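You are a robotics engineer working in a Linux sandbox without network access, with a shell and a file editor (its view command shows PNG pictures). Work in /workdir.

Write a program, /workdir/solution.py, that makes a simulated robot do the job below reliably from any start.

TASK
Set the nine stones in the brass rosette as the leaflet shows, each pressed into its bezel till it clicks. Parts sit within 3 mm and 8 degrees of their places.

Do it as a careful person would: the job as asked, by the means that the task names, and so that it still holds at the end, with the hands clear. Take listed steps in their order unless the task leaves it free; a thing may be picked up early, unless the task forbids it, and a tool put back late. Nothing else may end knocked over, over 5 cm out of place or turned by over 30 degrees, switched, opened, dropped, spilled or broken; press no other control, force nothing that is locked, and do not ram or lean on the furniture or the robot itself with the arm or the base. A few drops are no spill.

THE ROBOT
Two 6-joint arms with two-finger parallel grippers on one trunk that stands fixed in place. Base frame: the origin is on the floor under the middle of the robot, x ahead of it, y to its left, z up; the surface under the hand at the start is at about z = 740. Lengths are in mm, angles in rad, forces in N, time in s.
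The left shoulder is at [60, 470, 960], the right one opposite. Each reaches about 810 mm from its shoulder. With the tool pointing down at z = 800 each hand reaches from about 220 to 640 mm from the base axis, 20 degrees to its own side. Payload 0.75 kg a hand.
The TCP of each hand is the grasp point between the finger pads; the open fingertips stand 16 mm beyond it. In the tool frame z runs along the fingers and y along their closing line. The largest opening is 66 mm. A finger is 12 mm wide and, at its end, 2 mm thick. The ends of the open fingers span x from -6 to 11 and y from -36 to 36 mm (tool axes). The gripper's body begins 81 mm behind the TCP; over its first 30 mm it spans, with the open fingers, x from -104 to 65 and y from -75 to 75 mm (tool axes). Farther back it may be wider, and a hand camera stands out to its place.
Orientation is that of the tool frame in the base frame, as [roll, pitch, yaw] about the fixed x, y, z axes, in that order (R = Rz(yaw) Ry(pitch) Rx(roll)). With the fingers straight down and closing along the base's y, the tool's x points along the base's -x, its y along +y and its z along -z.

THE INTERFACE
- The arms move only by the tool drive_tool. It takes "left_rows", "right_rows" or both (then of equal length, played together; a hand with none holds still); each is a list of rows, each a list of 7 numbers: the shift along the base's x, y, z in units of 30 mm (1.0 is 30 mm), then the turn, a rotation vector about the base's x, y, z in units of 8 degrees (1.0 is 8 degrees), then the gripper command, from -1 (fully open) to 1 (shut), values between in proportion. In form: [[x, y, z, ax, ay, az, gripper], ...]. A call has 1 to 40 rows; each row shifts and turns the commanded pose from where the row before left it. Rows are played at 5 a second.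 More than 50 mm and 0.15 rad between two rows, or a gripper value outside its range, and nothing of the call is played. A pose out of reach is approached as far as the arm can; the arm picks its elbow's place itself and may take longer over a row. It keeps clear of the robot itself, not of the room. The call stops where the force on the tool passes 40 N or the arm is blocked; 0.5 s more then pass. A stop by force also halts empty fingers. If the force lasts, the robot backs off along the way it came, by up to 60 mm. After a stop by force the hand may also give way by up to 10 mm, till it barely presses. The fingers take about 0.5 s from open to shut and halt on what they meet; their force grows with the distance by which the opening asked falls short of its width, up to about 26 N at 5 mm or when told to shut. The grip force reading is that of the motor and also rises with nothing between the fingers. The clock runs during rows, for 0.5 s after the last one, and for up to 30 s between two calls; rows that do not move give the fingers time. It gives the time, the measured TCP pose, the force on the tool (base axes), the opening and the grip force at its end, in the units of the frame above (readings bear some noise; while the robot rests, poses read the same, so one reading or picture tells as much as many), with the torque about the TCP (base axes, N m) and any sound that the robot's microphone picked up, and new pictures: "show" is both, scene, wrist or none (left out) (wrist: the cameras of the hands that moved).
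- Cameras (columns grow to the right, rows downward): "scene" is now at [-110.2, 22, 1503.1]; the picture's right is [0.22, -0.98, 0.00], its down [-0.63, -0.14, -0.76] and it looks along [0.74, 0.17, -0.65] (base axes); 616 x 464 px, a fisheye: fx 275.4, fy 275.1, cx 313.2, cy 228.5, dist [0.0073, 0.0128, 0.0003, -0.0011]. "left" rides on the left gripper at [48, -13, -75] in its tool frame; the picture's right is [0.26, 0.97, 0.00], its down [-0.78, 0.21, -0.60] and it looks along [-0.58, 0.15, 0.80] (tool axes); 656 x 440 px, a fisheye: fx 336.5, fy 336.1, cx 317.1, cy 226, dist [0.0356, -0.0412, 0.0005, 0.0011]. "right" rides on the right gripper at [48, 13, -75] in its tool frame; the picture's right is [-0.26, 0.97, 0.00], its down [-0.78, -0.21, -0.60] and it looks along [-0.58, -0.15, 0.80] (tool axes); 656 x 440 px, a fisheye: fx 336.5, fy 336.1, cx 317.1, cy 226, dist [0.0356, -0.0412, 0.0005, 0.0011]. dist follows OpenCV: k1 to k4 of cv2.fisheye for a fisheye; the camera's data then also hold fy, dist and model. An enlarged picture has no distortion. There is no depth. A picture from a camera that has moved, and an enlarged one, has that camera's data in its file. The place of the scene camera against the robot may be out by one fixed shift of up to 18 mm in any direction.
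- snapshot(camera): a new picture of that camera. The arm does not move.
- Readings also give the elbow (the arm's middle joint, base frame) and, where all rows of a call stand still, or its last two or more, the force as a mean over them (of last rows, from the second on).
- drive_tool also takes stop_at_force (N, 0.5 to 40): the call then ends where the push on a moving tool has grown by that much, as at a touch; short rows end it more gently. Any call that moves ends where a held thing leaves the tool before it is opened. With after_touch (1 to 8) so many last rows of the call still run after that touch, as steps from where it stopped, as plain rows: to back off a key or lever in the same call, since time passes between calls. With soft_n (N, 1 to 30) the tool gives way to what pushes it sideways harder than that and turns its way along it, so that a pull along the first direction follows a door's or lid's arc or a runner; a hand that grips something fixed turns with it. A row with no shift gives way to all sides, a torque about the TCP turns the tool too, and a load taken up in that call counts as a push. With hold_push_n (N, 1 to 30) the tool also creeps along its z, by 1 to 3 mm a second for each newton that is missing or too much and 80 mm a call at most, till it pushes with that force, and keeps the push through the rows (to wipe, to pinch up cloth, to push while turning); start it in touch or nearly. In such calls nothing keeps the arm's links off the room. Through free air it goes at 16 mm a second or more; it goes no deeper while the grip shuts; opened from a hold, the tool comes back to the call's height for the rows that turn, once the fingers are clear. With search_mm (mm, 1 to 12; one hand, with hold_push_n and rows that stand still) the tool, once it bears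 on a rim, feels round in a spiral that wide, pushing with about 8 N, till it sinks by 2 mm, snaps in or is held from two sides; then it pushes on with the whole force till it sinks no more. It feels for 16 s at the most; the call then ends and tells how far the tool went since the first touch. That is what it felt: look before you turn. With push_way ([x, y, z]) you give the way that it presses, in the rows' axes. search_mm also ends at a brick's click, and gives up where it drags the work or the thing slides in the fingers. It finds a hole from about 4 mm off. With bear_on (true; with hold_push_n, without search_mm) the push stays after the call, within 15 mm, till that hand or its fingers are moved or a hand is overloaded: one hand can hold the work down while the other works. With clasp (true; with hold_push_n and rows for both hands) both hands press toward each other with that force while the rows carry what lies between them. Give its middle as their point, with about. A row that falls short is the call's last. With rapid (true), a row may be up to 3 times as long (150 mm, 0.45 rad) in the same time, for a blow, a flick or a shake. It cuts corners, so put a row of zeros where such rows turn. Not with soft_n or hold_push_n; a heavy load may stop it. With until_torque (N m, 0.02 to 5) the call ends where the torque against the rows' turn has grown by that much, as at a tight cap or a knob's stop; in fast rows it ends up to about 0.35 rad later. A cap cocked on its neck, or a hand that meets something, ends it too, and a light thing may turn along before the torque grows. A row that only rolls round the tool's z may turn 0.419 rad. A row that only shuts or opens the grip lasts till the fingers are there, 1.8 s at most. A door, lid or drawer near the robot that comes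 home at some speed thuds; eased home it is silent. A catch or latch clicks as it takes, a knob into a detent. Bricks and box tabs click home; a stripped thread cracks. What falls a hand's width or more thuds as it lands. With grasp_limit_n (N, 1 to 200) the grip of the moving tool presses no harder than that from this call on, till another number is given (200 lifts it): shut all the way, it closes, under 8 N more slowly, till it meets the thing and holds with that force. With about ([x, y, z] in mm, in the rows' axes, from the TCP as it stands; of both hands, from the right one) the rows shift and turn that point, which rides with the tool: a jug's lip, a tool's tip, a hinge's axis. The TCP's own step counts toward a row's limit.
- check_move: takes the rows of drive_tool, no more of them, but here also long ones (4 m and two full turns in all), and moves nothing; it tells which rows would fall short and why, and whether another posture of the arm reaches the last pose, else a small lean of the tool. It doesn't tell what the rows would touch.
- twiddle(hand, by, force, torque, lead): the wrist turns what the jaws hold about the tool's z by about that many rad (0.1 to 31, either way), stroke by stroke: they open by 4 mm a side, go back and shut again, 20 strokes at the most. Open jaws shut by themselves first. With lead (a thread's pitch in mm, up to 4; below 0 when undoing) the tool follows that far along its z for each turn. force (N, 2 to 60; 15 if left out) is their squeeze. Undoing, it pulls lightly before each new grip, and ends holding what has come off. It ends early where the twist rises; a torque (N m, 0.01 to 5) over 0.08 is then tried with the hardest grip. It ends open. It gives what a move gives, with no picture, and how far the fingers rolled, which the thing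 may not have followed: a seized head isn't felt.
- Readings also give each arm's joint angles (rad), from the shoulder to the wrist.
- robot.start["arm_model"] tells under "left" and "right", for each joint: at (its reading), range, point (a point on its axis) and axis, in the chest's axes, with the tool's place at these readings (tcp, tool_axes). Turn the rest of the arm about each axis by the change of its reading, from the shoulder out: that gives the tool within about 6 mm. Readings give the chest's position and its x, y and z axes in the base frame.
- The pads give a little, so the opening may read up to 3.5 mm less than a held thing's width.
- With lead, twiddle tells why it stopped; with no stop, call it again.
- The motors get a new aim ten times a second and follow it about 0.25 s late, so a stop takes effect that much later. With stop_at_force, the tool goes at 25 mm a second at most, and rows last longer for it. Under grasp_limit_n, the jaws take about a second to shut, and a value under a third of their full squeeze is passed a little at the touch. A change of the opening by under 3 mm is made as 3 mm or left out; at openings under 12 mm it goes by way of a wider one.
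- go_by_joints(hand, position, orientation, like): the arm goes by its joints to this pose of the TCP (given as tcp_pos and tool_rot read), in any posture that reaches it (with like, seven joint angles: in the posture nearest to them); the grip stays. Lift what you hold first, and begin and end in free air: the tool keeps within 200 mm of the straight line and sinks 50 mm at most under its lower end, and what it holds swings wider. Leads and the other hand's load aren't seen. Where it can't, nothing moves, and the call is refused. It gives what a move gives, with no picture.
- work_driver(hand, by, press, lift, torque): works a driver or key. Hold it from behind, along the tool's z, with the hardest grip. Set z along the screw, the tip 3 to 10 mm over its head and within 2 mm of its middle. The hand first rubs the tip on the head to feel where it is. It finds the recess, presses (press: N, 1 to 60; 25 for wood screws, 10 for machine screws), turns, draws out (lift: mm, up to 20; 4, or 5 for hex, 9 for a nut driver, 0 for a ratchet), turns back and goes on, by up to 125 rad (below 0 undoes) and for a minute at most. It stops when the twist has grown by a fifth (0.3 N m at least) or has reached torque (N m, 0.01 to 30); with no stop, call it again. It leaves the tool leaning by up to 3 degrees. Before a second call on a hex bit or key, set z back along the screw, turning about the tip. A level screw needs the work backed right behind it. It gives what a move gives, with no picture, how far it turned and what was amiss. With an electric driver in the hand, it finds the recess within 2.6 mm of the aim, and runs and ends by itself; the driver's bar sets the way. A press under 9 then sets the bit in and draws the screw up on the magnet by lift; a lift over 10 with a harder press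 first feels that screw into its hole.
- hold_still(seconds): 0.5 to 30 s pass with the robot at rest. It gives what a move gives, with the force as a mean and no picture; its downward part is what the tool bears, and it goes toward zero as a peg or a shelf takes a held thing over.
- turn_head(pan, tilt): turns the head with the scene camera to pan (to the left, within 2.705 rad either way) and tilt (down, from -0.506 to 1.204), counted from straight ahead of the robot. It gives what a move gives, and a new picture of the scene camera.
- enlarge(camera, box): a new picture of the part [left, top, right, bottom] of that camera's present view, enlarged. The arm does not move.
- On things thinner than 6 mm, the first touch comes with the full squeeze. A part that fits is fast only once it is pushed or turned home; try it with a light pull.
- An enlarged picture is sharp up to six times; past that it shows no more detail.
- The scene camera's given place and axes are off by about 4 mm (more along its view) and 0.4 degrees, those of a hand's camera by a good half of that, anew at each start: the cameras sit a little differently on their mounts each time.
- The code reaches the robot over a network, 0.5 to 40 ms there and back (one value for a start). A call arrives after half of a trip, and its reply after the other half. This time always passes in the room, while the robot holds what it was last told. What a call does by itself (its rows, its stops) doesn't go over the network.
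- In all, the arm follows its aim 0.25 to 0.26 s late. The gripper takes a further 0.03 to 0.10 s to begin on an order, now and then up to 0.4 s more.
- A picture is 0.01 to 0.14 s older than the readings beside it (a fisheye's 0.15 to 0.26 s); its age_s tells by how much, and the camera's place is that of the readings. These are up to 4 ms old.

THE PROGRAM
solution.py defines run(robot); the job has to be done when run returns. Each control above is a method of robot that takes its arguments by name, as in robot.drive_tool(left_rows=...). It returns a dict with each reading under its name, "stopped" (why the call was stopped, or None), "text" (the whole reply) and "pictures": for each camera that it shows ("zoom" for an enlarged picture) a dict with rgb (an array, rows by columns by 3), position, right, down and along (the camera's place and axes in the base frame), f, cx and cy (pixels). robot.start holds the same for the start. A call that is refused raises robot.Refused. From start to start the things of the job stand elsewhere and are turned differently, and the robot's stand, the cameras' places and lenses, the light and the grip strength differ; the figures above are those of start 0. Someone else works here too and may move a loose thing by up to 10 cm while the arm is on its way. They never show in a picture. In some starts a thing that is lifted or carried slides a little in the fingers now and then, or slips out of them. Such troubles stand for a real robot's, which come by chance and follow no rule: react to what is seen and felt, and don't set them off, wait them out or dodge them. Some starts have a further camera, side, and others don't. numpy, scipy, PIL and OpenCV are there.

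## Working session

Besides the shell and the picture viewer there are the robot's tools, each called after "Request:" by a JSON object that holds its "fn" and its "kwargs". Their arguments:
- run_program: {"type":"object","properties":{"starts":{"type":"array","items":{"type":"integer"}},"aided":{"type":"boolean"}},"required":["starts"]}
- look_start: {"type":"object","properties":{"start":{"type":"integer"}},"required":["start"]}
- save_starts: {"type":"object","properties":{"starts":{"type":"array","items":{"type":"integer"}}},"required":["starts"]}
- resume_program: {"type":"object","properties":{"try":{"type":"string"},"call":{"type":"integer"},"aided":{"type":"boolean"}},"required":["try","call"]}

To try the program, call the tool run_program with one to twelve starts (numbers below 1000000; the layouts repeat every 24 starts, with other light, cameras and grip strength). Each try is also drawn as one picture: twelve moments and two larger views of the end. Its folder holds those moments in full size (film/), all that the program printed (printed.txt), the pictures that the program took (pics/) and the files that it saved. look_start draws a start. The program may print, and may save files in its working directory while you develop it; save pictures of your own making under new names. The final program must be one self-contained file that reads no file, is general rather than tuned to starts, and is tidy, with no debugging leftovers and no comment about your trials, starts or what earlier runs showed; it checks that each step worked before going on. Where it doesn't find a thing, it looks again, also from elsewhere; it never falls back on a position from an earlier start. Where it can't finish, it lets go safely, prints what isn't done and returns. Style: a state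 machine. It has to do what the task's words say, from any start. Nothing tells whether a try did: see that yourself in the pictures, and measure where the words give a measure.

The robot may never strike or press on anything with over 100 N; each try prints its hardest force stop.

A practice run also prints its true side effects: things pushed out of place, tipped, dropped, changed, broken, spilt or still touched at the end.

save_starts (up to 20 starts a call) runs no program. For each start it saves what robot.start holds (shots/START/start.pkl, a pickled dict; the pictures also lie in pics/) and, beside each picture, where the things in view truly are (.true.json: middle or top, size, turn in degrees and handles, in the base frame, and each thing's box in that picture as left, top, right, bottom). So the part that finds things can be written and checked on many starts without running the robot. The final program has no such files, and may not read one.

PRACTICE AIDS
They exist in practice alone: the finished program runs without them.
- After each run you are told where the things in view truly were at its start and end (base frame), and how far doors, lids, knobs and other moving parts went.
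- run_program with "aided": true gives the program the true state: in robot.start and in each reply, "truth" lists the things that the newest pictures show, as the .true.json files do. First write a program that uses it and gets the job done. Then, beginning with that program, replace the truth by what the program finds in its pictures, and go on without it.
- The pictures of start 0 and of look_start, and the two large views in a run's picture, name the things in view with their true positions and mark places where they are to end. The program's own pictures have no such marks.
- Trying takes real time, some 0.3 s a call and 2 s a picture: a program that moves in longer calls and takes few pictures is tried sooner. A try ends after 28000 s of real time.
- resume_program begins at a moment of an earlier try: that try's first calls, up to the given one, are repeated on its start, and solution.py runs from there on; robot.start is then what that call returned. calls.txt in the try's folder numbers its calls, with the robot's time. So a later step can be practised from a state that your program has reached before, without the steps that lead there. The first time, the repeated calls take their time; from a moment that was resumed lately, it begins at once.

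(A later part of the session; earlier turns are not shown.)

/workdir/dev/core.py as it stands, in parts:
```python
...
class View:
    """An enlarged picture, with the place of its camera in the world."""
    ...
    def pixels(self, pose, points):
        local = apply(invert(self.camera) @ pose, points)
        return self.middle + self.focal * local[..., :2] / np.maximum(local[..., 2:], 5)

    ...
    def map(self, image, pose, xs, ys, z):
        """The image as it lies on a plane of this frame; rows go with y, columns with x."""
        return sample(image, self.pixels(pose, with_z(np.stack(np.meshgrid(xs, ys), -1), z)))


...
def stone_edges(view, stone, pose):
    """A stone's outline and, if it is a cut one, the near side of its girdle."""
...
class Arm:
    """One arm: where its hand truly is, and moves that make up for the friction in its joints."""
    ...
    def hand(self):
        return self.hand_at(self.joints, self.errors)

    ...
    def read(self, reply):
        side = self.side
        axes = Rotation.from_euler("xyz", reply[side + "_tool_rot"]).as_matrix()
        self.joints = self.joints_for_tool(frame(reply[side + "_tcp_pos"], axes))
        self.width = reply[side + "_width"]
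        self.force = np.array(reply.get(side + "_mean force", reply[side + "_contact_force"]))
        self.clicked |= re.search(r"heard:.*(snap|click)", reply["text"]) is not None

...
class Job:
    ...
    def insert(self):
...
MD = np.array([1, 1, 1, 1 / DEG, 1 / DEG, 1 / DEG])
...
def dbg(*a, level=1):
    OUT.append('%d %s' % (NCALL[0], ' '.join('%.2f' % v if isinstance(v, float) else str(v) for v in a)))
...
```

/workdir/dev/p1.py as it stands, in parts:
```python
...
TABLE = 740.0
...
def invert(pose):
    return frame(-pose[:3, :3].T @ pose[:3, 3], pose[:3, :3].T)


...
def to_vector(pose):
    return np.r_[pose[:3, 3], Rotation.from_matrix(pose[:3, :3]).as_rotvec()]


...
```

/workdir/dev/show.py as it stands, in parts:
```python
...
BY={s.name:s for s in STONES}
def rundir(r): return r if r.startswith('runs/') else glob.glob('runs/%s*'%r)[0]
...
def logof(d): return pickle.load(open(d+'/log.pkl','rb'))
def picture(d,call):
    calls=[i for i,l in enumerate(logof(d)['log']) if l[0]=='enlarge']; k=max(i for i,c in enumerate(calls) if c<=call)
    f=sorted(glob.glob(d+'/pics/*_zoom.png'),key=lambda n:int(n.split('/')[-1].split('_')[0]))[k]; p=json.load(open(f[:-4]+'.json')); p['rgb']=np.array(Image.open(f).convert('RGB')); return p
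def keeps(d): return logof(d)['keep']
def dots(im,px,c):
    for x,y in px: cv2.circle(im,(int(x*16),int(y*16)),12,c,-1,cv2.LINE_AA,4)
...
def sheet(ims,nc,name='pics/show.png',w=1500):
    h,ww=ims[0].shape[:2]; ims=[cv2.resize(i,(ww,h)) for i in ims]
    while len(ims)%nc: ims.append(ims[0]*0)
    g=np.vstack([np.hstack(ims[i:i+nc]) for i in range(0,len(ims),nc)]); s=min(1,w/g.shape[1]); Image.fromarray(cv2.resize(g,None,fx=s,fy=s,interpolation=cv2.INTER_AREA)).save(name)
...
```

Request:
{"fn": "run_program", "kwargs": {"starts": [0,1,2,3]}}

```text
start 0: the program ran to its end; ended at 1138 s after 1116 calls; force stops 0; side effects: none; picture: runs/014_start0/film.png
truly, at the start (base frame, mm): turquoise drop stone middle [378.0, -89.0, 748.0], turned -37.0 degrees; carnelian square stone middle [335.0, 108.0, 749.0], turned 18.0 degrees; lapis oval stone middle [510.0, -261.0, 749.0], turned 2.0 degrees; citrine triangle stone middle [434.0, 354.0, 749.0], turned 7.0 degrees; jade oblong stone middle [462.0, 173.0, 749.0], turned -63.0 degrees; rose quartz marquise stone middle [460.0, -131.0, 749.0], turned 110.0 degrees; onyx hexagon stone middle [635.0, 203.0, 749.0], turned 42.0 degrees; amethyst trapeze stone middle [642.0, -170.0, 748.0], turned 26.0 degrees; glass eye cabochon middle [470.0, 259.0, 749.0], turned 70.0 degrees; brass rosette middle [520.0, 40.0, 745.0], turned -90.0 degrees
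truly, at the end (base frame, mm): turquoise drop stone middle [579.0, 41.0, 754.0], turned -90.0 degrees; carnelian square stone middle [557.0, -6.0, 754.0], turned 0.0 degrees; lapis oval stone middle [511.0, -26.0, 754.0], turned 90.0 degrees; citrine triangle stone middle [462.0, -6.0, 754.0], turned 30.0 degrees; jade oblong stone middle [444.0, 40.0, 754.0], turned -90.0 degrees; rose quartz marquise stone middle [464.0, 87.0, 754.0], turned 91.0 degrees; onyx hexagon stone middle [510.0, 106.0, 754.0], turned 31.0 degrees; amethyst trapeze stone middle [558.0, 89.0, 754.0], turned -90.0 degrees; glass eye cabochon middle [510.0, 40.0, 754.0], turned 57.0 degrees
Setback: the carnelian square isn't where it was
Setback: the amethyst trapeze doesn't go into its bezel
All nine stones are set.

start 1: the program ran to its end; ended at 1550 s after 1663 calls; force stops 0; side effects: charm citrine is still touched; picture: runs/014_start1/film.png
truly, at the start (base frame, mm): turquoise drop stone middle [396.0, 319.0, 748.0], turned 64.0 degrees; carnelian square stone middle [532.0, -102.0, 749.0], turned -113.0 degrees; lapis oval stone middle [351.0, 8.0, 749.0], turned 49.0 degrees; citrine triangle stone middle [362.0, 167.0, 749.0], turned 100.0 degrees; jade oblong stone middle [334.0, -86.0, 749.0], turned 90.0 degrees; rose quartz marquise stone middle [533.0, -166.0, 749.0], turned -145.0 degrees; onyx hexagon stone middle [531.0, 209.0, 749.0], turned -18.0 degrees; amethyst trapeze stone middle [630.0, -190.0, 748.0], turned -9.0 degrees; glass eye cabochon middle [675.0, 152.0, 749.0], turned 0.0 degrees; brass rosette middle [520.0, 40.0, 745.0], turned -90.0 degrees
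truly, at the end (base frame, mm): turquoise drop stone middle [479.0, 130.0, 754.0], turned -92.0 degrees; carnelian square stone middle [455.0, 84.0, 754.0], turned -91.0 degrees; lapis oval stone middle [407.0, 67.0, 754.0], turned 85.0 degrees; citrine triangle stone middle [362.0, 87.0, 759.0], turned 147.0 degrees; jade oblong stone middle [345.0, 136.0, 754.0], turned 87.0 degrees; rose quartz marquise stone middle [366.0, 182.0, 754.0], turned -91.0 degrees; onyx hexagon stone middle [414.0, 199.0, 754.0], turned -33.0 degrees; amethyst trapeze stone middle [461.0, 179.0, 754.0], turned -92.0 degrees; glass eye cabochon middle [410.0, 133.0, 754.0], turned 19.0 degrees; brass rosette middle [420.0, 132.0, 745.0], turned -93.0 degrees
Setback: the left arm was stopped: stopped in row 5 (left hand): the held thing left the tool; the commanded pose is now the measured one
Setback: the left arm was stopped: stopped in row 5 (left hand): the held thing left the tool; the commanded pose is now the measured one
Setback: the glass eye doesn't go into its bezel
Setback: the turquoise drop isn't where it was
Setback: the carnelian square doesn't go into its bezel
Setback: the citrine triangle doesn't go into its bezel
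Setback: the citrine triangle doesn't go into its bezel
Setback: the citrine triangle doesn't go into its bezel
Setback: the citrine triangle doesn't go into its bezel
Setback: the citrine triangle doesn't go into its bezel

start 2: the program ran to its end; ended at 664 s after 773 calls; force stops 0; side effects: charm eye is still touched; picture: runs/014_start2/film.png
truly, at the start (base frame, mm): turquoise drop stone middle [589.0, 211.0, 748.0], turned 29.0 degrees; carnelian square stone middle [549.0, -218.0, 749.0], turned 141.0 degrees; lapis oval stone middle [314.0, -258.0, 749.0], turned 38.0 degrees; citrine triangle stone middle [633.0, 153.0, 749.0], turned -21.0 degrees; jade oblong stone middle [541.0, 151.0, 749.0], turned -148.0 degrees; rose quartz marquise stone middle [667.0, -198.0, 749.0], turned 30.0 degrees; onyx hexagon stone middle [439.0, 164.0, 749.0], turned -144.0 degrees; amethyst trapeze stone middle [488.0, -336.0, 748.0], turned -78.0 degrees; glass eye cabochon middle [551.0, 93.0, 749.0], turned 127.0 degrees; brass rosette middle [520.0, -60.0, 745.0], turned -90.0 degrees
truly, at the end (base frame, mm): turquoise drop stone middle [589.0, 211.0, 748.0], turned 29.0 degrees; lapis oval stone middle [314.0, -258.0, 749.0], turned 38.0 degrees; citrine triangle stone middle [633.0, 153.0, 749.0], turned -21.0 degrees; jade oblong stone middle [541.0, 151.0, 749.0], turned -148.0 degrees; rose quartz marquise stone middle [667.0, -198.0, 749.0], turned 30.0 degrees; onyx hexagon stone middle [439.0, 164.0, 749.0], turned -144.0 degrees; amethyst trapeze stone middle [488.0, -336.0, 748.0], turned -78.0 degrees; glass eye cabochon middle [428.0, -138.0, 755.0], turned 90.0 degrees; brass rosette middle [437.0, -139.0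, 745.0], turned -94.0 degrees; wall charm leaflet middle [814.0, -111.0, 873.0], turned -89.0 degrees
Setback: the glass eye doesn't go into its bezel
Setback: the glass eye doesn't go into its bezel
Setback: the glass eye doesn't go into its bezel
Setback: the glass eye doesn't go into its bezel
Setback: the glass eye doesn't go into its bezel

start 3: the program ran to its end; ended at 926 s after 1046 calls; force stops 0; side effects: charm jade is still touched; picture: runs/014_start3/film.png
truly, at the start (base frame, mm): turquoise drop stone middle [534.0, 259.0, 748.0], turned -17.0 degrees; carnelian square stone middle [418.0, -112.0, 749.0], turned 8.0 degrees; lapis oval stone middle [416.0, -9.0, 749.0], turned -83.0 degrees; jade oblong stone middle [454.0, 207.0, 749.0], turned 7.0 degrees; rose quartz marquise stone middle [602.0, -194.0, 749.0], turned 33.0 degrees; onyx hexagon stone middle [459.0, 155.0, 749.0], turned 8.0 degrees; amethyst trapeze stone middle [491.0, -188.0, 748.0], turned 157.0 degrees; glass eye cabochon middle [361.0, 61.0, 749.0], turned 176.0 degrees; brass rosette middle [570.0, -10.0, 745.0], turned -90.0 degrees
truly, at the end (base frame, mm): turquoise drop stone middle [534.0, 259.0, 748.0], turned -17.0 degrees; carnelian square stone middle [416.0, -251.0, 749.0], turned -5.0 degrees; lapis oval stone middle [282.0, 21.0, 749.0], turned -71.0 degrees; jade oblong stone middle [325.0, -93.0, 756.0], turned -97.0 degrees; rose quartz marquise stone middle [602.0, -194.0, 749.0], turned 33.0 degrees; onyx hexagon stone middle [459.0, 155.0, 749.0], turned 8.0 degrees; amethyst trapeze stone middle [491.0, -188.0, 748.0], turned 157.0 degrees; glass eye cabochon middle [390.0, -102.0, 754.0], turned 147.0 degrees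; brass rosette middle [400.0, -103.0, 745.0], turned -98.0 degrees
Setback: the right arm was stopped: stopped in row 6 (right hand): the held thing left the tool; the commanded pose is now the measured one
Setback: the glass eye doesn't go into its bezel
Setback: the jade oblong doesn't go into its bezel
Setback: the jade oblong doesn't go into its bezel
Setback: the jade oblong doesn't go into its bezel
Setback: the jade oblong doesn't go into its bezel
Setback: the jade oblong doesn't go into its bezel
```

```bash
cd /workdir; cat > dev/ins.py <<'EOF'
import sys,re
for f in sys.argv[1:]:
    print(f); line=''
    for l in open(f+'/dbg.txt'):
        w=l.split()
        if '== INSERT' in l: print(line) if line else 0; line='%s %s:'%(w[0],w[3][:5]); n=0
        m=re.match(r'(\d+) OFFSET \[(.*?)\] overhang (\S+)',l)
        if m:
            v=list(map(float,m[2].split()))
            if v[2]<10.5 and n<7: n+=1; line+=' %s(z%.1f o%.1f t%.0f)'%('|' if v[2]>6.2 else '',v[2],float(m[3]),(v[3]**2+v[4]**2)**.5)
        m=re.match(r'(\d+) LOOSE (\S+) \[(.*?)\]',l)
        if m: v=list(map(float,m[3].split())); line+=' L%s,%.1f'%(m[2],(v[0]**2+v[1]**2)**.5)
        if 'snap' in l: line+=' SNAP'
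        if 'SETBACK' in l: line+=' X'
    print(line)
EOF
python dev/ins.py runs/014_start{0,1,2,3}
```

```text
runs/014_start0
 X
154 glass: |(z7.5 o1.4 t1) |(z6.8 o0.3 t1) (z3.9 o0.4 t1) L0.82,0.3 SNAP
224 jade: |(z7.4 o0.5 t2) (z2.9 o0.2 t2) L0.76,0.5 SNAP
321 turqu: |(z7.7 o1.0 t1) (z2.9 o0.1 t1) L0.80,0.5 SNAP
414 onyx: |(z7.9 o0.8 t0) (z2.4 o0.4 t1) L0.88,0.3 SNAP
500 lapis: |(z6.9 o0.5 t1) (z2.6 o0.5 t2) L0.78,1.1 SNAP
593 rose: |(z8.3 o0.2 t2) (z3.4 o0.3 t2) L0.77,0.7 SNAP
650 carne: |(z8.2 o0.1 t0) (z3.3 o0.4 t1) L0.98,0.2 SNAP
743 ameth: |(z7.7 o1.8 t2) |(z7.9 o0.4 t1) (z5.4 o1.6 t2) |(z8.4 o0.7 t3) (z4.7 o1.1 t1) |(z7.7 o0.5 t1) (z5.3 o1.5 t1) X
870 ameth: |(z7.7 o0.7 t3) (z5.0 o1.3 t2) |(z7.8 o0.5 t2) (z4.5 o1.3 t1) |(z8.1 o0.8 t2) (z4.0 o1.0 t1) L0.83,0.3 SNAP
967 citri: |(z7.0 o2.2 t0) |(z8.4 o1.0 t1) (z3.3 o0.1 t2) L0.83,0.1 SNAP
runs/014_start1
 X X
212 glass: |(z8.3 o0.6 t3) |(z6.5 o2.0 t3) |(z8.4 o3.1 t4) |(z7.2 o0.7 t2) |(z6.3 o1.6 t8) |(z8.2 o1.2 t5) |(z6.9 o1.1 t5) X
332 glass: |(z8.0 o0.9 t2) (z5.6 o1.4 t8) |(z7.0 o1.5 t6) |(z7.6 o1.0 t1) (z4.6 o0.3 t0) L0.88,0.3 SNAP
464 jade: |(z8.0 o0.5 t1) (z2.6 o0.2 t2) L0.72,0.7 SNAP X
532 turqu: |(z8.0 o1.1 t3) (z2.2 o0.5 t3) L0.93,0.2 SNAP
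590 onyx: |(z7.9 o0.7 t1) (z2.7 o0.5 t1) L0.92,0.1 SNAP
648 lapis: (z5.5 o1.2 t2) (z2.5 o0.4 t1) L0.89,1.2 SNAP
743 rose: |(z7.4 o0.6 t3) (z3.8 o0.8 t5) L0.67,0.9 SNAP
834 carne: |(z9.3 o3.2 t3) |(z8.5 o1.7 t2) |(z8.2 o2.6 t2) |(z7.4 o0.5 t1) (z5.8 o1.2 t1) |(z10.0 o3.5 t3) |(z7.5 o2.2 t3) X
943 carne: |(z9.6 o3.2 t2) |(z6.6 o1.5 t9) |(z8.1 o2.2 t6) (z6.1 o2.3 t7) |(z8.3 o0.4 t8) (z4.5 o0.3 t8) L0.87,0.2 SNAP
1079 ameth: |(z8.2 o0.7 t1) (z5.0 o1.6 t3) |(z6.9 o0.4 t2) (z4.7 o1.0 t1) |(z8.0 o0.1 t2) (z4.9 o1.4 t1) |(z8.1 o0.6 t2) L0.70,0.5 SNAP
1189 citri: (z5.9 o2.0 t6) |(z8.4 o1.5 t5) |(z8.2 o3.8 t5) |(z10.0 o2.8 t8) |(z8.0 o2.4 t6) X
1292 citri: |(z7.9 o2.8 t6) |(z8.2 o2.4 t6) |(z6.3 o2.1 t4) |(z9.2 o3.1 t3) |(z8.3 o3.0 t4) |(z8.1 o2.2 t4) X
1395 citri: |(z8.0 o2.5 t2) |(z8.8 o2.5 t6) |(z7.8 o1.7 t5) |(z8.1 o2.6 t3) |(z8.1 o1.7 t3) |(z6.8 o2.3 t5) X
1493 citri: |(z7.5 o2.3 t3) |(z10.0 o3.4 t5) |(z8.6 o3.3 t6) |(z8.0 o2.6 t2) |(z8.1 o2.7 t5) |(z7.1 o2.0 t4) X
1593 citri: (z4.9 o1.5 t4) |(z8.2 o2.9 t7) |(z10.1 o3.5 t6) |(z7.5 o3.7 t5) (z5.9 o1.9 t3) X
runs/014_start2
160 glass: |(z8.0 o0.6 t1) (z5.3 o1.4 t7) |(z8.2 o0.6 t6) |(z8.0 o2.5 t4) |(z8.6 o2.9 t3) |(z7.9 o0.8 t1) (z5.5 o1.7 t6) X
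288 glass: |(z7.5 o1.1 t1) (z5.1 o1.1 t7) |(z7.5 o1.1 t5) |(z8.2 o2.6 t4) |(z7.4 o1.0 t3) |(z7.0 o1.0 t4) |(z7.9 o0.9 t3) X
412 glass: |(z7.9 o0.6 t1) (z5.1 o1.4 t3) |(z8.4 o0.9 t3) (z4.8 o0.4 t2) |(z7.8 o0.9 t1) (z5.0 o1.4 t4) |(z8.2 o0.8 t4) X
542 glass: |(z8.3 o0.4 t1) (z4.6 o1.3 t6) |(z7.5 o0.3 t5) |(z7.3 o0.4 t5) |(z8.0 o1.8 t8) |(z7.7 o0.8 t6) |(z7.6 o2.0 t9) X
675 glass: |(z8.6 o0.5 t3) (z4.8 o0.8 t7) |(z8.2 o2.7 t4) |(z8.0 o0.3 t2) |(z6.4 o1.8 t6) |(z8.7 o2.1 t4) |(z7.5 o0.4 t2) X
runs/014_start3
 X
209 glass: |(z8.9 o0.5 t0) (z5.5 o1.7 t3) |(z7.5 o0.2 t3) (z5.9 o1.4 t6) |(z8.0 o1.1 t4) |(z6.8 o1.6 t1) |(z7.9 o0.7 t4) X
337 glass: |(z6.4 o1.3 t7) |(z6.9 o1.7 t3) |(z8.7 o0.6 t5) (z3.8 o0.6 t3) L0.82,0.7 SNAP
462 jade: |(z8.0 o0.7 t0) |(z6.3 o2.1 t5) |(z8.4 o1.9 t5) |(z7.6 o0.5 t0) (z5.9 o0.8 t1) |(z7.5 o0.7 t1) |(z6.2 o1.9 t4) X
584 jade: |(z8.3 o0.3 t0) (z5.9 o1.9 t4) |(z7.9 o0.4 t4) (z6.0 o1.6 t1) |(z7.6 o0.8 t3) (z6.2 o1.9 t1) |(z7.8 o1.3 t4) X
706 jade: |(z7.7 o0.1 t2) |(z6.5 o2.2 t4) |(z7.7 o0.8 t5) (z6.1 o1.6 t2) |(z8.2 o0.7 t3) (z6.1 o1.1 t4) |(z8.2 o0.7 t1) X
828 jade: |(z7.5 o0.7 t0) (z5.6 o1.0 t2) |(z7.4 o1.0 t3) |(z6.3 o2.0 t2) |(z7.4 o1.3 t3) |(z6.3 o0.4 t0) (z5.4 o1.2 t2) X
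949 jade: |(z7.5 o0.2 t0) |(z6.5 o2.1 t5) |(z8.2 o1.5 t5) |(z7.8 o0.1 t1) (z5.6 o1.7 t3) |(z6.7 o0.3 t3) (z6.0 o1.6 t0) X
```

```bash
cd /workdir; awk '$1>=150 && $1<=205' runs/014_start2/dbg.txt | grep -v learn | cut -c1-150; python dev/show.py 014_start2 162 170 174 180 191 195
```

```text
150    creep 18.7 way [-1.37  0.31 -3.5 ] off [ 3.55 -0.29] F [0.6 1.6 1.2]
151    creep 16.1 way [-0.64  0.26 -3.5 ] off [ 3.08 -0.33] F [0.7 0.2 1.6]
152    creep 12.1 way [-0.68  0.3  -3.5 ] off [ 2.29 -0.4 ] F [0.4 0.3 1.6]
153    creep 7.7 way [-0.69  0.36 -3.5 ] off [ 1.45 -0.14] F [0.7 0.9 1.2]
154    creep 5.6 way [-0.56  0.13 -2.58] off [ 1.63 -0.26] F [-0.1  0.7  2. ]
155    creep 3.1 way [-0.98  0.23 -1.88] off [ 0.23 -0.22] F [0.7 1.6 1.3]
156    creep 2.0 way [-0.09  0.2  -1.5 ] off [0.05 0.14] F [0.5 0.  1.8]
157    creep -0.1 way [-0.04 -0.13 -1.5 ] off [-0.39  0.27] F [0.  0.  1.3]
157 at grip [0.42 0.2  0.06] [0.  0.  1.3]
158 gripped 35.90 of 37.16 [1.47 2.58 7.78]
160   held 0.97 250 [-0.32  0.04  0.34 -0.86  1.51  0.36] in hand [  0.2   -0.    -6.1   -0.12   1.95 -53.55] 35.90
160 == INSERT glass eye
162   held 0.95 246 [-0.14 -0.01  0.06  0.58  0.45  0.27] in hand [  0.11   0.1   -6.04   0.62   2.1  -53.29] 35.90
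162   rosette 0.82 429 [ 0.05 -0.06 -0.44  0.08  0.01  0.02]
162 OFFSET [-0.44 -1.36 24.47  0.42  0.63  0.84] overhang 1.45 [ 4.69  4.51 -2.92]
165    creep 16.9 way [-1.93  0.3  -3.5 ] off [ 4.19 -0.2 ] F [0.6 0.1 0.8]
166    creep 13.2 way [-1.54  0.18 -3.5 ] off [2.26 0.14] F [0.4 0.9 1.7]
167    creep 9.5 way [-0.46 -0.12 -3.5 ] off [2.17 0.26] F [-0.1  1.1  1.6]
168    creep 6.1 way [-0.87 -0.24 -2.51] off [0.09 0.16] F [1.  0.3 1.7]
169   held 0.98 255 [-0.04 -0.1   0.01 -0.68  0.17  0.37] in hand [  0.     0.07  -6.03   0.08   2.57 -52.91] 35.90
169   rosette 0.78 352 [-0.4  -0.5  -0.61 -0.02 -0.03 -0.01]
169 OFFSET [ 0.25  0.66 13.75 -0.31 -0.11  0.62] overhang 0.72 [1.  0.3 1.7]
170    creep 5.4 way [ 0.   -0.18 -2.25] off [1.13 0.38] F [1.5 0.6 1. ]
171    creep 3.2 way [-0.55 -0.34 -1.78] off [0.97 0.25] F [0.1 0.5 1.7]
172    creep 1.9 way [-0.75 -0.22 -1.5 ] off [0.48 0.47] F [0.2 0.9 1.2]
173    creep 0.5 way [-0.43 -0.42 -0.86] off [-0.52  0.45] F [0.8 1.  1. ]
174   held 0.96 248 [-0.03 -0.05  0.57  0.66 -1.    1.75] in hand [ -0.04   0.06  -5.45   0.26   1.33 -51.16] 35.90
174   rosette 0.72 300 [-0.19  0.08  0.05 -0.04 -0.01 -0.01]
174 OFFSET [-0.49 -0.28  7.99  0.45 -1.11  2.43] overhang 0.59 [0.8 1.  1. ]
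175    creep 5.8 way [-0.   -0.26 -2.66] off [-0.33  0.18] F [0.5 0.1 1.3]
176    creep 5.4 way [ 0.   -0.16 -1.93] off [0.29 0.23] F [-0.5  0.4  4.2]
177    creep 5.4 way [ 0.   -0.21 -1.8 ] off [0.29 0.23] F [0.6 0.8 5.1]
178    creep 5.3 way [ 0.   -0.21 -1.8 ] off [0.43 0.24] F [-0.5 -1.3  5.7]
179   held 0.76 197 [-0.84  0.15  0.57  6.44 -0.3   0.82] in hand [ -0.44   0.8   -4.87   6.14  -1.83 -50.36] 35.90
179   rosette 0.74 283 [ 0.77  0.64  0.54  0.04 -0.04 -0.  ]
179 OFFSET [-1.36 -0.06  5.32  7.03 -1.39  3.33] overhang 1.39 [-0.5 -1.3  5.7]
182    creep 15.7 way [-0.3   0.36 -3.5 ] off [ 3.69 -0.27] F [1.5 0.  1.5]
183    creep 12.0 way [-1.31  0.25 -3.5 ] off [ 2.42 -0.43] F [0.4 0.2 1.9]
184    creep 8.2 way [-0.82  0.39 -3.5 ] off [ 1.38 -0.3 ] F [-0.1  0.9  0.7]
185    creep 7.2 way [-0.17  0.27 -1.22] off [0.97 0.28] F [0.8 0.4 1.8]
186   held 0.95 245 [ 0.88 -0.09 -0.45 -5.66 -0.57  0.24] in hand [  0.08   0.1   -5.34   0.59   0.12 -50.16] 35.90
186   rosette 0.78 357 [-0.53 -0.11  0.32  0.05 -0.01  0.07]
186 OFFSET [ 1.74  1.07 13.46 -5.74 -0.52  0.27] overhang 2.03 [0.8 0.4 1.8]
187    creep 3.7 way [-1.18  0.4  -2.15] off [ 1.4  -0.31] F [1.  0.7 1.8]
188    creep 2.2 way [-0.82  0.28 -1.5 ] off [0.68 0.11] F [1.3 1.6 1.4]
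189    creep 1.1 way [-0.61 -0.1  -1.25] off [-0.18  0.24] F [ 1.  -0.4  1.7]
190   held 0.91 235 [-0.09 -0.09  0.13 -0.68  0.57  1.31] in hand [ -0.05   0.11  -5.21   0.21   0.94 -48.84] 35.90
190   rosette 0.74 324 [ 0.12 -0.23 -0.03 -0.05  0.05 -0.  ]
190 OFFSET [-0.5  -0.4   8.24 -6.36  0.08  1.59] overhang 0.63 [ 1.  -0.4  1.7]
191    creep 5.9 way [-0.   -0.45 -2.74] off [-0.09  0.74] F [0.1 0.  3.3]
192    creep 5.8 way [ 0.   -0.66 -1.97] off [0.08 0.76] F [-0.2 -2.2  4.7]
193    creep 5.4 way [ 0.   -0.68 -1.94] off [0.14 0.71] F [-0.6 -1.9  5.5]
194    creep 5.5 way [ 0.   -0.64 -1.8 ] off [-0.06  0.61] F [ 0.7 -1.7  5.4]
195   held 0.72 187 [-1.58 -1.16  2.45  2.61  1.95 -6.34] in hand [ -1.93   0.52  -2.73   3.46   1.68 -55.19] 35.90
195   rosette 0.77 303 [ 0.09  0.08  0.08  0.01 -0.06 -0.07]
195 OFFSET [-2.14 -1.27  8.03 -3.7   1.71 -4.82] overhang 2.49 [ 0.7 -1.7  5.4]
198    creep 17.6 way [-1.    1.16 -3.5 ] off [ 3.53 -1.14] F [0.2 0.8 1.5]
199    creep 12.9 way [-0.82  1.02 -3.5 ] off [ 1.87 -1.26] F [-0.8 -1.4  0.4]
200    creep 10.2 way [-0.17  1.13 -3.5 ] off [ 1.04 -0.29] F [ 0.2 -0.3  1.3]
201    creep 6.5 way [-0.    0.26 -3.21] off [ 1.51 -0.36] F [-0.7  0.6  0.1]
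202   held 0.88 229 [ 1.66  1.26 -2.53 -2.26 -2.92 -1.84] in hand [  0.06   0.04  -5.29  -0.06   0.14 -57.05] 35.90
202   rosette 0.75 323 [ 0.27  0.34 -0.73  0.07 -0.03  0.06]
202 OFFSET [ 2.64  1.96 11.71 -2.21 -2.95 -2.07] overhang 3.31 [-0.7  0.6  0.1]
203    creep 3.3 way [-0.86  0.61 -1.57] off [3.08 0.64] F [0.8 0.3 1.5]
204    creep 2.1 way [-0.83 -0.57 -1.5 ] off [2.29 0.84] F [1.2 0.2 2.4]
205    creep 2.1 way [-0.62 -0.76 -1.12] off [2.39 0.79] F [-0.7  0.1  4.1]
```

View /workdir/pics/show.png

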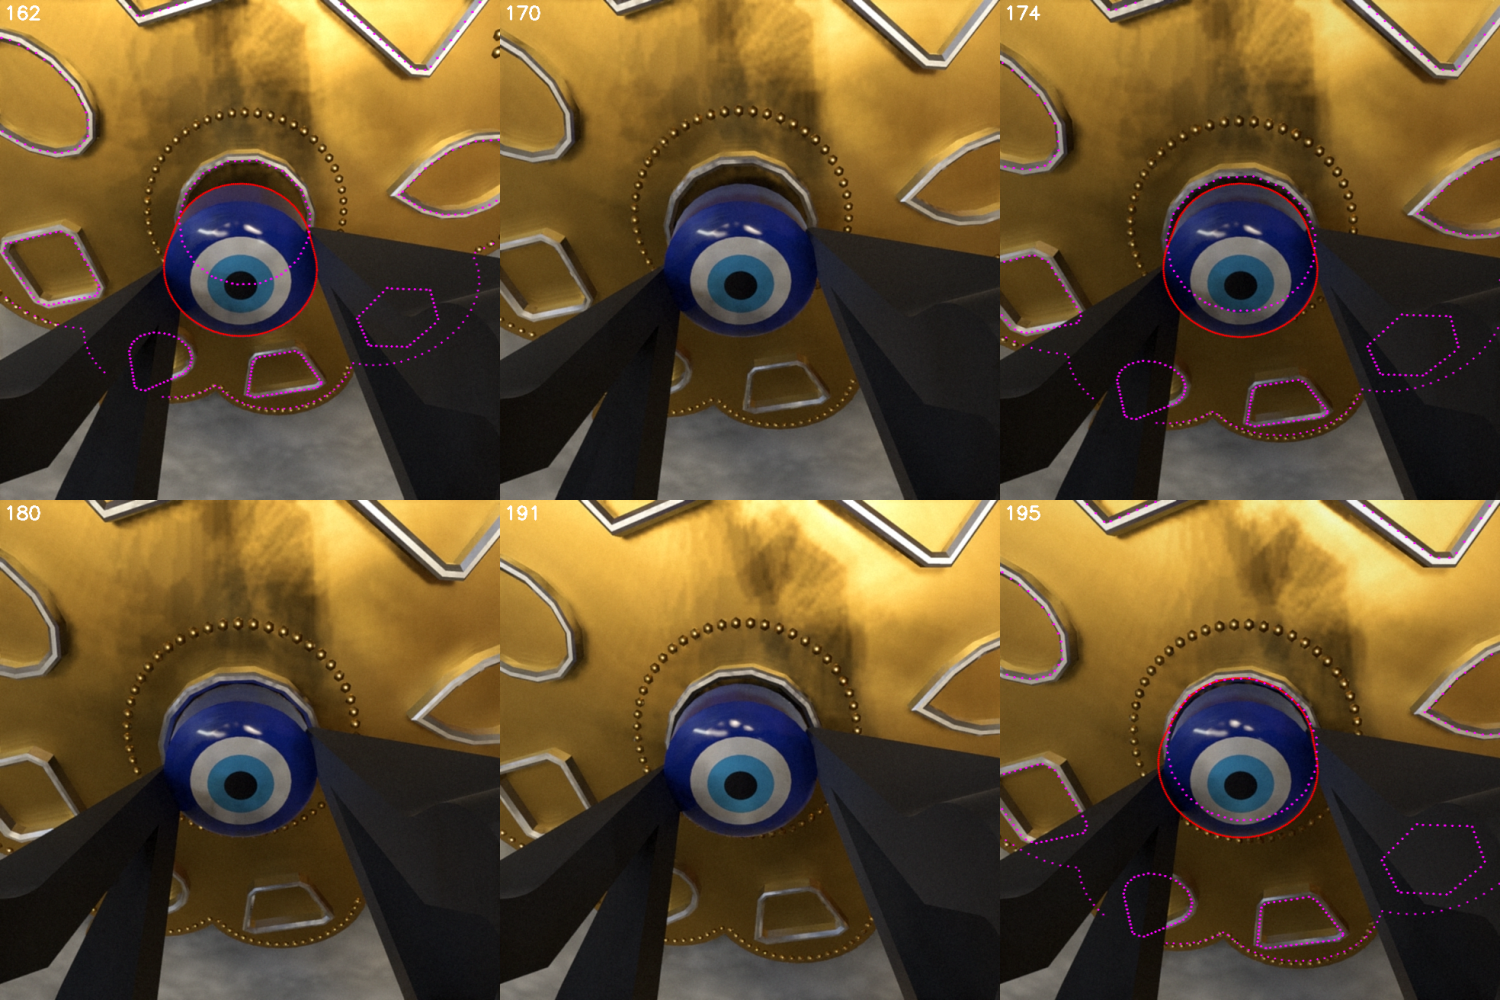

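```bash
cd /workdir; tail -22 runs/014_start2/dbg.txt | grep -v learn | cut -c1-150
cat > dev/t6.py <<'EOF'
import sys; sys.path.insert(0,'dev')
from show import *
class R: start={h+k:v for h in('left','right') for k,v in {'_tool_rot':[3.14,0,3.14],'_tcp_pos':[300,-100,1000],'_width':66,'_contact_force':[0,0,0]}.items()}|{'text':''}
for d in sys.argv[1:]:
    G=logof(d); L=G['log']; T=G['trace']; D=open(d+'/dbg.txt').read().split('\n')
    side=[l.split()[2] for l in D if ' worker ' in l][0]; a=Arm(R,side); out=[]
    def z(c,at):
        while L[c][0]=='enlarge': c-=1
        a.read(L[c][2]); a.errors=[t for t in T if t['side']==side and t['call']<=at][-1]['errors']; return a.hand[2,3]-TABLE
    for i,l in enumerate(D):
        w=l.split()
        if ' at grip' in l: g=int(w[0])
        if '== INSERT' in l: out.append('\n %s %s grip z %.1f:'%(w[0],w[3][:5],z(g,g))); n=0
        if ' OFFSET' in l:
            c=int(w[0]); v=list(map(float,l.split('[')[1].split(']')[0].split())); F=float(l.split('[')[2].split(']')[0].split()[2])
            if F>4.5 and n<3: n+=1; out.append(' kin %.1f vis %.1f F%.0f;'%(z(c,c)-z(g,c),v[2]+4.6,F))
    print(d,side,''.join(out))
EOF
python dev/t6.py runs/014_start{0,1,2,3}
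```

```text
760    creep 7.5 way [-0.81 -0.38 -3.5 ] off [1.41 0.49] F [0.9 1.  1.5]
761    creep 5.8 way [-0.18 -0.44 -0.51] off [1.13 0.33] F [0.  1.1 1. ]
762   held 0.92 239 [ 0.1   0.26 -0.03  1.95 -0.06  1.63] in hand [  1.16   0.17  -6.09   4.42  -4.17 -52.5 ] 35.70
762   rosette 0.76 349 [-0.18 -0.12 -0.76 -0.03 -0.09  0.03]
762 OFFSET [ 0.56  1.64 13.57  2.59 -0.42  1.24] overhang 1.73 [0.  1.1 1. ]
763    creep 4.7 way [-0.68 -0.17 -2.18] off [0.5  0.09] F [0.1 0.4 0.9]
764    creep 3.3 way [-0.06 -0.08 -1.58] off [0.13 0.16] F [ 0.1 -0.4  1.6]
765    creep 1.4 way [-0.   -0.14 -1.5 ] off [0.19 0.1 ] F [-0.4  0.5  1.5]
766    creep 1.1 way [-0.17 -0.09 -0.45] off [-0.02  0.02] F [-0.3 -0.1  1.4]
767   held 0.91 237 [-0.07 -0.02  0.09 -0.08  0.66 -0.38] in hand [  1.09   0.22  -6.     4.66  -3.51 -52.86] 35.70
767   rosette 0.72 319 [ 0.17 -0.08  0.65  0.   -0.03  0.02]
767 OFFSET [-0.25  0.29  7.52  2.45  0.33  1.  ] overhang 0.39 [-0.3 -0.1  1.4]
768    creep 4.9 way [-0.   -0.18 -2.5 ] off [-0.17  0.43] F [-0.1  0.   3.8]
769    creep 4.9 way [ 0.   -0.39 -1.63] off [-0.17  0.43] F [-1.1 -0.5  3.7]
770    creep 4.8 way [ 0.   -0.39 -1.63] off [-0.14  0.43] F [0.  0.4 7.1]
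771    creep 4.8 way [ 0.   -0.39 -1.6 ] off [-0.14  0.43] F [-1.   0.3  4.8]
772    creep 4.8 way [ 0.   -0.39 -1.6 ] off [-0.14  0.43] F [-0.3  0.6  6.2]
773   held 0.72 187 [-1.63 -0.19  1.92  6.55  1.05 10.23] in hand [ -0.21   1.32  -4.14  10.74  -5.88 -42.36] 35.70
773   rosette 0.77 307 [-0.05  0.4   0.01  0.05 -0.04 -0.01]
773 OFFSET [-1.95 -0.3   6.74  9.04  1.19 11.32] overhang 1.84 [-0.3  0.6  6.2]
773 SETBACK the glass eye doesn't go into its bezel
773 cpu 30.83
runs/014_start0 left 
 154 glass grip z 7.9: kin 6.0 vis 8.5 F5;
 224 jade grip z 6.5: kin 6.4 vis 7.5 F6;
 321 turqu grip z 7.9: kin 5.1 vis 7.5 F6;
 414 onyx grip z 6.8: kin 6.3 vis 7.0 F6;
 500 lapis grip z 7.4: kin 4.4 vis 7.2 F7;
 593 rose grip z 8.9: kin 5.3 vis 8.0 F6;
 650 carne grip z 7.3: kin 6.0 vis 7.9 F6;
 743 ameth grip z 8.4: kin 4.7 vis 10.0 F7; kin 5.0 vis 9.3 F6; kin 4.9 vis 9.9 F8;
 870 ameth grip z 9.3: kin 5.0 vis 9.6 F6; kin 4.9 vis 9.1 F7; kin 4.7 vis 8.6 F7;
 967 citri grip z 7.3: kin 6.8 vis 7.9 F6;
runs/014_start1 left 
 212 glass grip z 6.5: kin 11.7 vis 11.1 F5; kin 11.7 vis 10.9 F6; kin 14.3 vis 11.5 F7;
 332 glass grip z 5.9: kin 6.4 vis 10.2 F6; kin 6.9 vis 9.2 F6;
 464 jade grip z 8.1: kin 5.1 vis 7.2 F6;
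 532 turqu grip z 6.8: kin 6.7 vis 6.8 F5;
 590 onyx grip z 5.1: kin 6.3 vis 7.3 F7;
 648 lapis grip z 7.3: kin 5.8 vis 7.1 F6;
 743 rose grip z 8.5: kin 4.9 vis 8.4 F6;
 834 carne grip z 7.7: kin 6.7 vis 10.4 F12;
 943 carne grip z 8.4: kin 9.4 vis 12.7 F6; kin 5.7 vis 9.1 F6;
 1079 ameth grip z 7.5: kin 5.1 vis 9.6 F6; kin 5.1 vis 9.3 F6; kin 5.0 vis 9.5 F6;
 1189 citri grip z 7.9: kin 14.0 vis 12.8 F6; kin 13.4 vis 12.6 F9;
 1292 citri grip z 7.5: kin 10.3 vis 12.7 F5;
 1395 citri grip z 7.6:
 1493 citri grip z 7.7: kin 11.1 vis 13.2 F8;
 1593 citri grip z 8.2: kin 14.5 vis 12.1 F9;
runs/014_start2 right 
 160 glass grip z 9.2: kin 5.2 vis 9.9 F6; kin 6.0 vis 12.6 F5; kin 8.9 vis 13.2 F8;
 288 glass grip z 8.8: kin 5.9 vis 9.7 F6; kin 6.5 vis 12.8 F6; kin 7.4 vis 11.6 F6;
 412 glass grip z 9.6: kin 5.3 vis 9.7 F5; kin 5.4 vis 9.4 F6; kin 4.8 vis 9.6 F5;
 542 glass grip z 7.5: kin 4.4 vis 9.2 F5; kin 7.4 vis 11.9 F7; kin 6.0 vis 12.2 F5;
 675 glass grip z 8.9: kin 6.2 vis 9.4 F7; kin 9.5 vis 12.8 F5; kin 5.6 vis 11.0 F5;
runs/014_start3 right 
 209 glass grip z 7.2: kin 6.5 vis 10.1 F6; kin 6.9 vis 10.5 F5; kin 7.0 vis 11.4 F6;
 337 glass grip z 7.8: kin 5.9 vis 8.4 F6;
 462 jade grip z 7.2: kin 6.2 vis 10.9 F5; kin 8.2 vis 10.5 F8; kin 6.1 vis 10.8 F6;
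 584 jade grip z 7.6: kin 6.0 vis 10.5 F6; kin 6.7 vis 10.6 F8; kin 6.3 vis 10.8 F7;
 706 jade grip z 7.0: kin 6.2 vis 11.1 F6; kin 6.7 vis 10.7 F6; kin 8.3 vis 10.7 F7;
 828 jade grip z 6.4: kin 6.5 vis 10.2 F5; kin 6.1 vis 10.9 F5; kin 6.4 vis 10.0 F6;
 949 jade grip z 7.2: kin 6.3 vis 11.1 F6; kin 6.4 vis 10.2 F5; kin 6.4 vis 10.6 F6;
```

```bash
cd /workdir; grep -E "held|==|SETBACK|gripped" runs/014_start1/dbg.txt | awk '$1<345 || ($1>1170 && $1<1330)' | grep -vE "SURVEY|DECIDE" | sed -E 's/held ([0-9.]+) [0-9]+ \[.*\] in hand/held \1/' | cut -c1-110
```

```text
14 == SHIFT citrine triangle
38 gripped 22.70 of 23.96 [-1.08  0.44  3.64]
40   held 0.95 [-0.04 -2.23 -6.9   0.11  0.01 91.  ] 22.70
42   held 0.97 [-0.07 -2.21 -6.73  0.48 -0.36 91.06] 22.70
56 == SLIDE citrine triangle
113 gripped 43.80 [-1.19  0.55  5.44]
124 == SHIFT glass eye
137 gripped 35.80 of 37.16 [ 0.72 -0.28  1.5 ]
139   held 0.78 [-4.33  0.26 -6.48  7.38 30.47 26.76] 35.80
141   held 0.76 [-4.39  0.19 -6.25  7.   30.63 26.21] 35.80
156 == PICK glass eye
170 gripped 35.50 of 37.20 [-2.86  1.    3.92]
171 TEXT ['stopped in row 5 (left hand): the held thing left the tool; the commanded pose is now the measured 
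171 SETBACK the left arm was stopped: stopped in row 5 (left hand): the held thing left the tool; the commande
171 == RECOVER glass eye
177 == PICK glass eye
190 gripped 35.80 of 37.20 [-1.46  0.56  4.81]
191 TEXT ['stopped in row 5 (left hand): the held thing left the tool; the commanded pose is now the measured 
191 SETBACK the left arm was stopped: stopped in row 5 (left hand): the held thing left the tool; the commande
191 == RECOVER glass eye
197 == PICK glass eye
210 gripped 35.50 of 37.20 [-2.76  0.82  2.94]
212   held 0.93 [ 0.63  0.07 -6.88 -0.46  0.95 25.73] 35.50
212 == INSERT glass eye
214   held 0.87 [  0.62   0.22 -11.2    1.71  -1.84  32.24] 35.50
222   held 0.88 [  0.4    0.12 -11.14   1.31   0.25  32.22] 35.50
227   held 0.83 [  0.33   0.09 -11.02   0.63   0.86  30.13] 35.50
232   held 0.69 [-1.25 -0.17 -8.82  4.76 -1.79 32.21] 35.50
240   held 0.84 [  0.87   0.28 -11.28   0.99  -1.3   27.74] 35.50
243   held 0.84 [  0.8    0.16 -11.12   0.2   -0.88  26.38] 35.50
251   held 0.88 [  0.9    0.15 -10.99   0.99  -2.05  24.89] 35.50
256   held 0.84 [  0.94   0.23 -10.99   0.84  -2.18  25.39] 35.50
262   held 0.72 [-0.35  0.08 -9.11  5.54 -5.79 26.71] 35.50
270   held 0.86 [  1.06   0.44 -11.26   3.58  -8.24  29.49] 35.50
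273   held 0.88 [  1.09   0.4  -11.11   2.7   -9.18  29.89] 35.50
277   held 0.87 [  1.13   0.32 -10.99   2.46  -9.25  29.44] 35.50
284   held 0.88 [  1.13   0.4  -11.04   3.54  -8.98  27.27] 35.50
288   held 0.88 [  1.12   0.43 -10.96   3.42  -9.89  28.91] 35.50
292   held 0.77 [-0.95  0.23 -8.37  7.67 -6.65 28.32] 35.50
299   held 0.86 [  1.22   0.46 -11.19   3.12  -9.09  26.24] 35.50
303   held 0.89 [  1.19   0.44 -10.95   4.25  -9.93  24.82] 35.50
303 SETBACK the glass eye doesn't go into its bezel
303 == RECOVER glass eye
316 == PICK glass eye
330 gripped 35.50 of 37.16 [ 3.01 -1.38  7.31]
332   held 0.95 [ 0.82  0.01 -5.38 -0.85  1.62 20.62] 35.80
332 == INSERT glass eye
334   held 0.92 [ 0.81  0.11 -5.38 -0.25 -0.75 18.22] 35.50
342   held 0.92 [ 0.68  0.08 -4.98 -0.79 -0.85 18.67] 35.50
1174 == PICK citrine triangle
1187 gripped 22.70 of 24.04 [-0.55 -0.08  4.8 ]
1189   held 0.94 [  0.34   2.63  -7.37   0.34   0.15 150.11] 22.70
1189 == INSERT citrine triangle
1191   held 0.81 [ -0.14   2.64  -9.24   0.11  -0.58 149.84] 22.70
1200   held 0.83 [ -0.26   2.57  -9.18   0.76  -0.39 149.87] 22.70
1204   held 0.85 [ -1.61   2.   -10.84  -4.56   5.59 147.39] 22.70
1212   held 0.86 [ -0.22   2.45  -9.12  -0.27   0.59 149.49] 22.70
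1217   held 0.85 [ -0.29   2.57  -9.08   0.68  -0.41 149.88] 22.70
1224   held 0.81 [ -0.3    2.6   -9.15   0.78  -0.58 149.86] 22.70
1228   held 0.82 [ -4.12   1.91  -6.7   -5.52  -5.07 149.48] 22.70
1235   held 0.87 [ -0.12   2.67  -9.31   0.13  -0.65 149.69] 22.70
1242   held 0.85 [  0.02   2.66  -9.43  -0.51  -0.44 149.58] 22.70
1249   held 0.85 [ -0.14   2.58  -9.29  -0.02  -0.63 149.58] 22.70
1253   held 0.74 [ -3.02   1.53  -7.67 -10.79  -2.5  148.4 ] 22.70
1260   held 0.85 [  0.04   2.49  -9.36  -1.12   0.1  149.46] 22.70
1263   held 0.88 [  0.3    2.63  -9.41  -1.96  -1.44 149.77] 22.70
1263 SETBACK the citrine triangle doesn't go into its bezel
1263 == RECOVER citrine triangle
1276 == PICK citrine triangle
1290 gripped 22.70 of 24.04 [ 0.25 -0.68  4.19]
1292   held 0.93 [ 1.33  2.64 -6.61  0.19 -0.   30.5 ] 22.70
1292 == INSERT citrine triangle
1294   held 0.85 [ 1.19  2.67 -6.4   0.43 -0.09 30.47] 22.70
1301   held 0.83 [ 1.03  2.52 -6.28  0.2   0.28 30.17] 22.70
1305   held 0.77 [-1.47  1.54 -5.98 -5.51  0.48 28.52] 22.70
1313   held 0.86 [ 1.02  2.47 -6.13  0.01  0.33 30.45] 22.70
1317   held 0.87 [ 1.02  2.58 -6.18  0.77  0.33 30.56] 22.70
1325   held 0.82 [ 0.95  2.54 -6.14  0.45  0.5  30.46] 22.70
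1329   held 0.81 [-0.64  2.35 -7.11 -2.49 -0.97 29.26] 22.70
```

```bash
cd /workdir; cat > dev/t7.py <<'EOF'
import sys; sys.path.insert(0,'dev')
from show import *
ims=[]
for d,c,gz in (('014_start2',160,9.2),('014_start0',743,8.4),('014_start0',593,8.9),('014_start0',870,9.3),('014_start0',414,6.8),('014_start3',462,7.2)):
    d=rundir(d); k=[k for k in keeps(d) if k['call']==c and k['kind']=='held'][0]; p=picture(d,c); v=View(p,k['camera']); st=BY[k['stone']]
    print(p['rgb'].shape,p['f'], to_vector(invert(k['hand'])@k['pose'])*MD, (invert(k['hand'])@k['camera'])[:3,3])
    px=v.pixels(k['pose'],stone_edges(v,st,k['pose'])[0]); m=px.mean(0).astype(int); h=120
    im=cv2.resize(p['rgb'][m[1]-h:m[1]+h,m[0]-h:m[0]+h],None,fx=3,fy=3,interpolation=cv2.INTER_CUBIC); im=(255*(im/255)**.6).astype(np.uint8)
    dots(im,(px[::2]-m+h+.5)*3-.5,(255,0,0)); ims.append(im)
sheet(ims,3,w=1800)
EOF
python dev/t7.py
```

```text
(656, 656, 3) 502.5 [  0.2   -0.    -6.1   -0.12   1.95 -53.55] [-43.5   12.53  88.82]
(656, 656, 3) 502.5 [  2.63  -2.66 -10.88  -1.47  -0.47  18.42] [-44.08 -11.88  89.39]
(656, 656, 3) 502.5 [ 1.2   0.07 -7.38 -0.71  1.34  9.52] [-44.08 -11.88  89.39]
(656, 656, 3) 502.5 [  1.95  -2.52 -11.57  -1.38   0.38  19.22] [-44.08 -11.88  89.39]
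(656, 656, 3) 502.5 [ 0.09  0.18 -6.41  0.32  0.36 30.08] [-44.08 -11.88  89.39]
(656, 656, 3) 502.5 [  0.27  -0.42  -6.94  -1.18  -0.81 -89.92] [-43.99  14.36  90.21]
```

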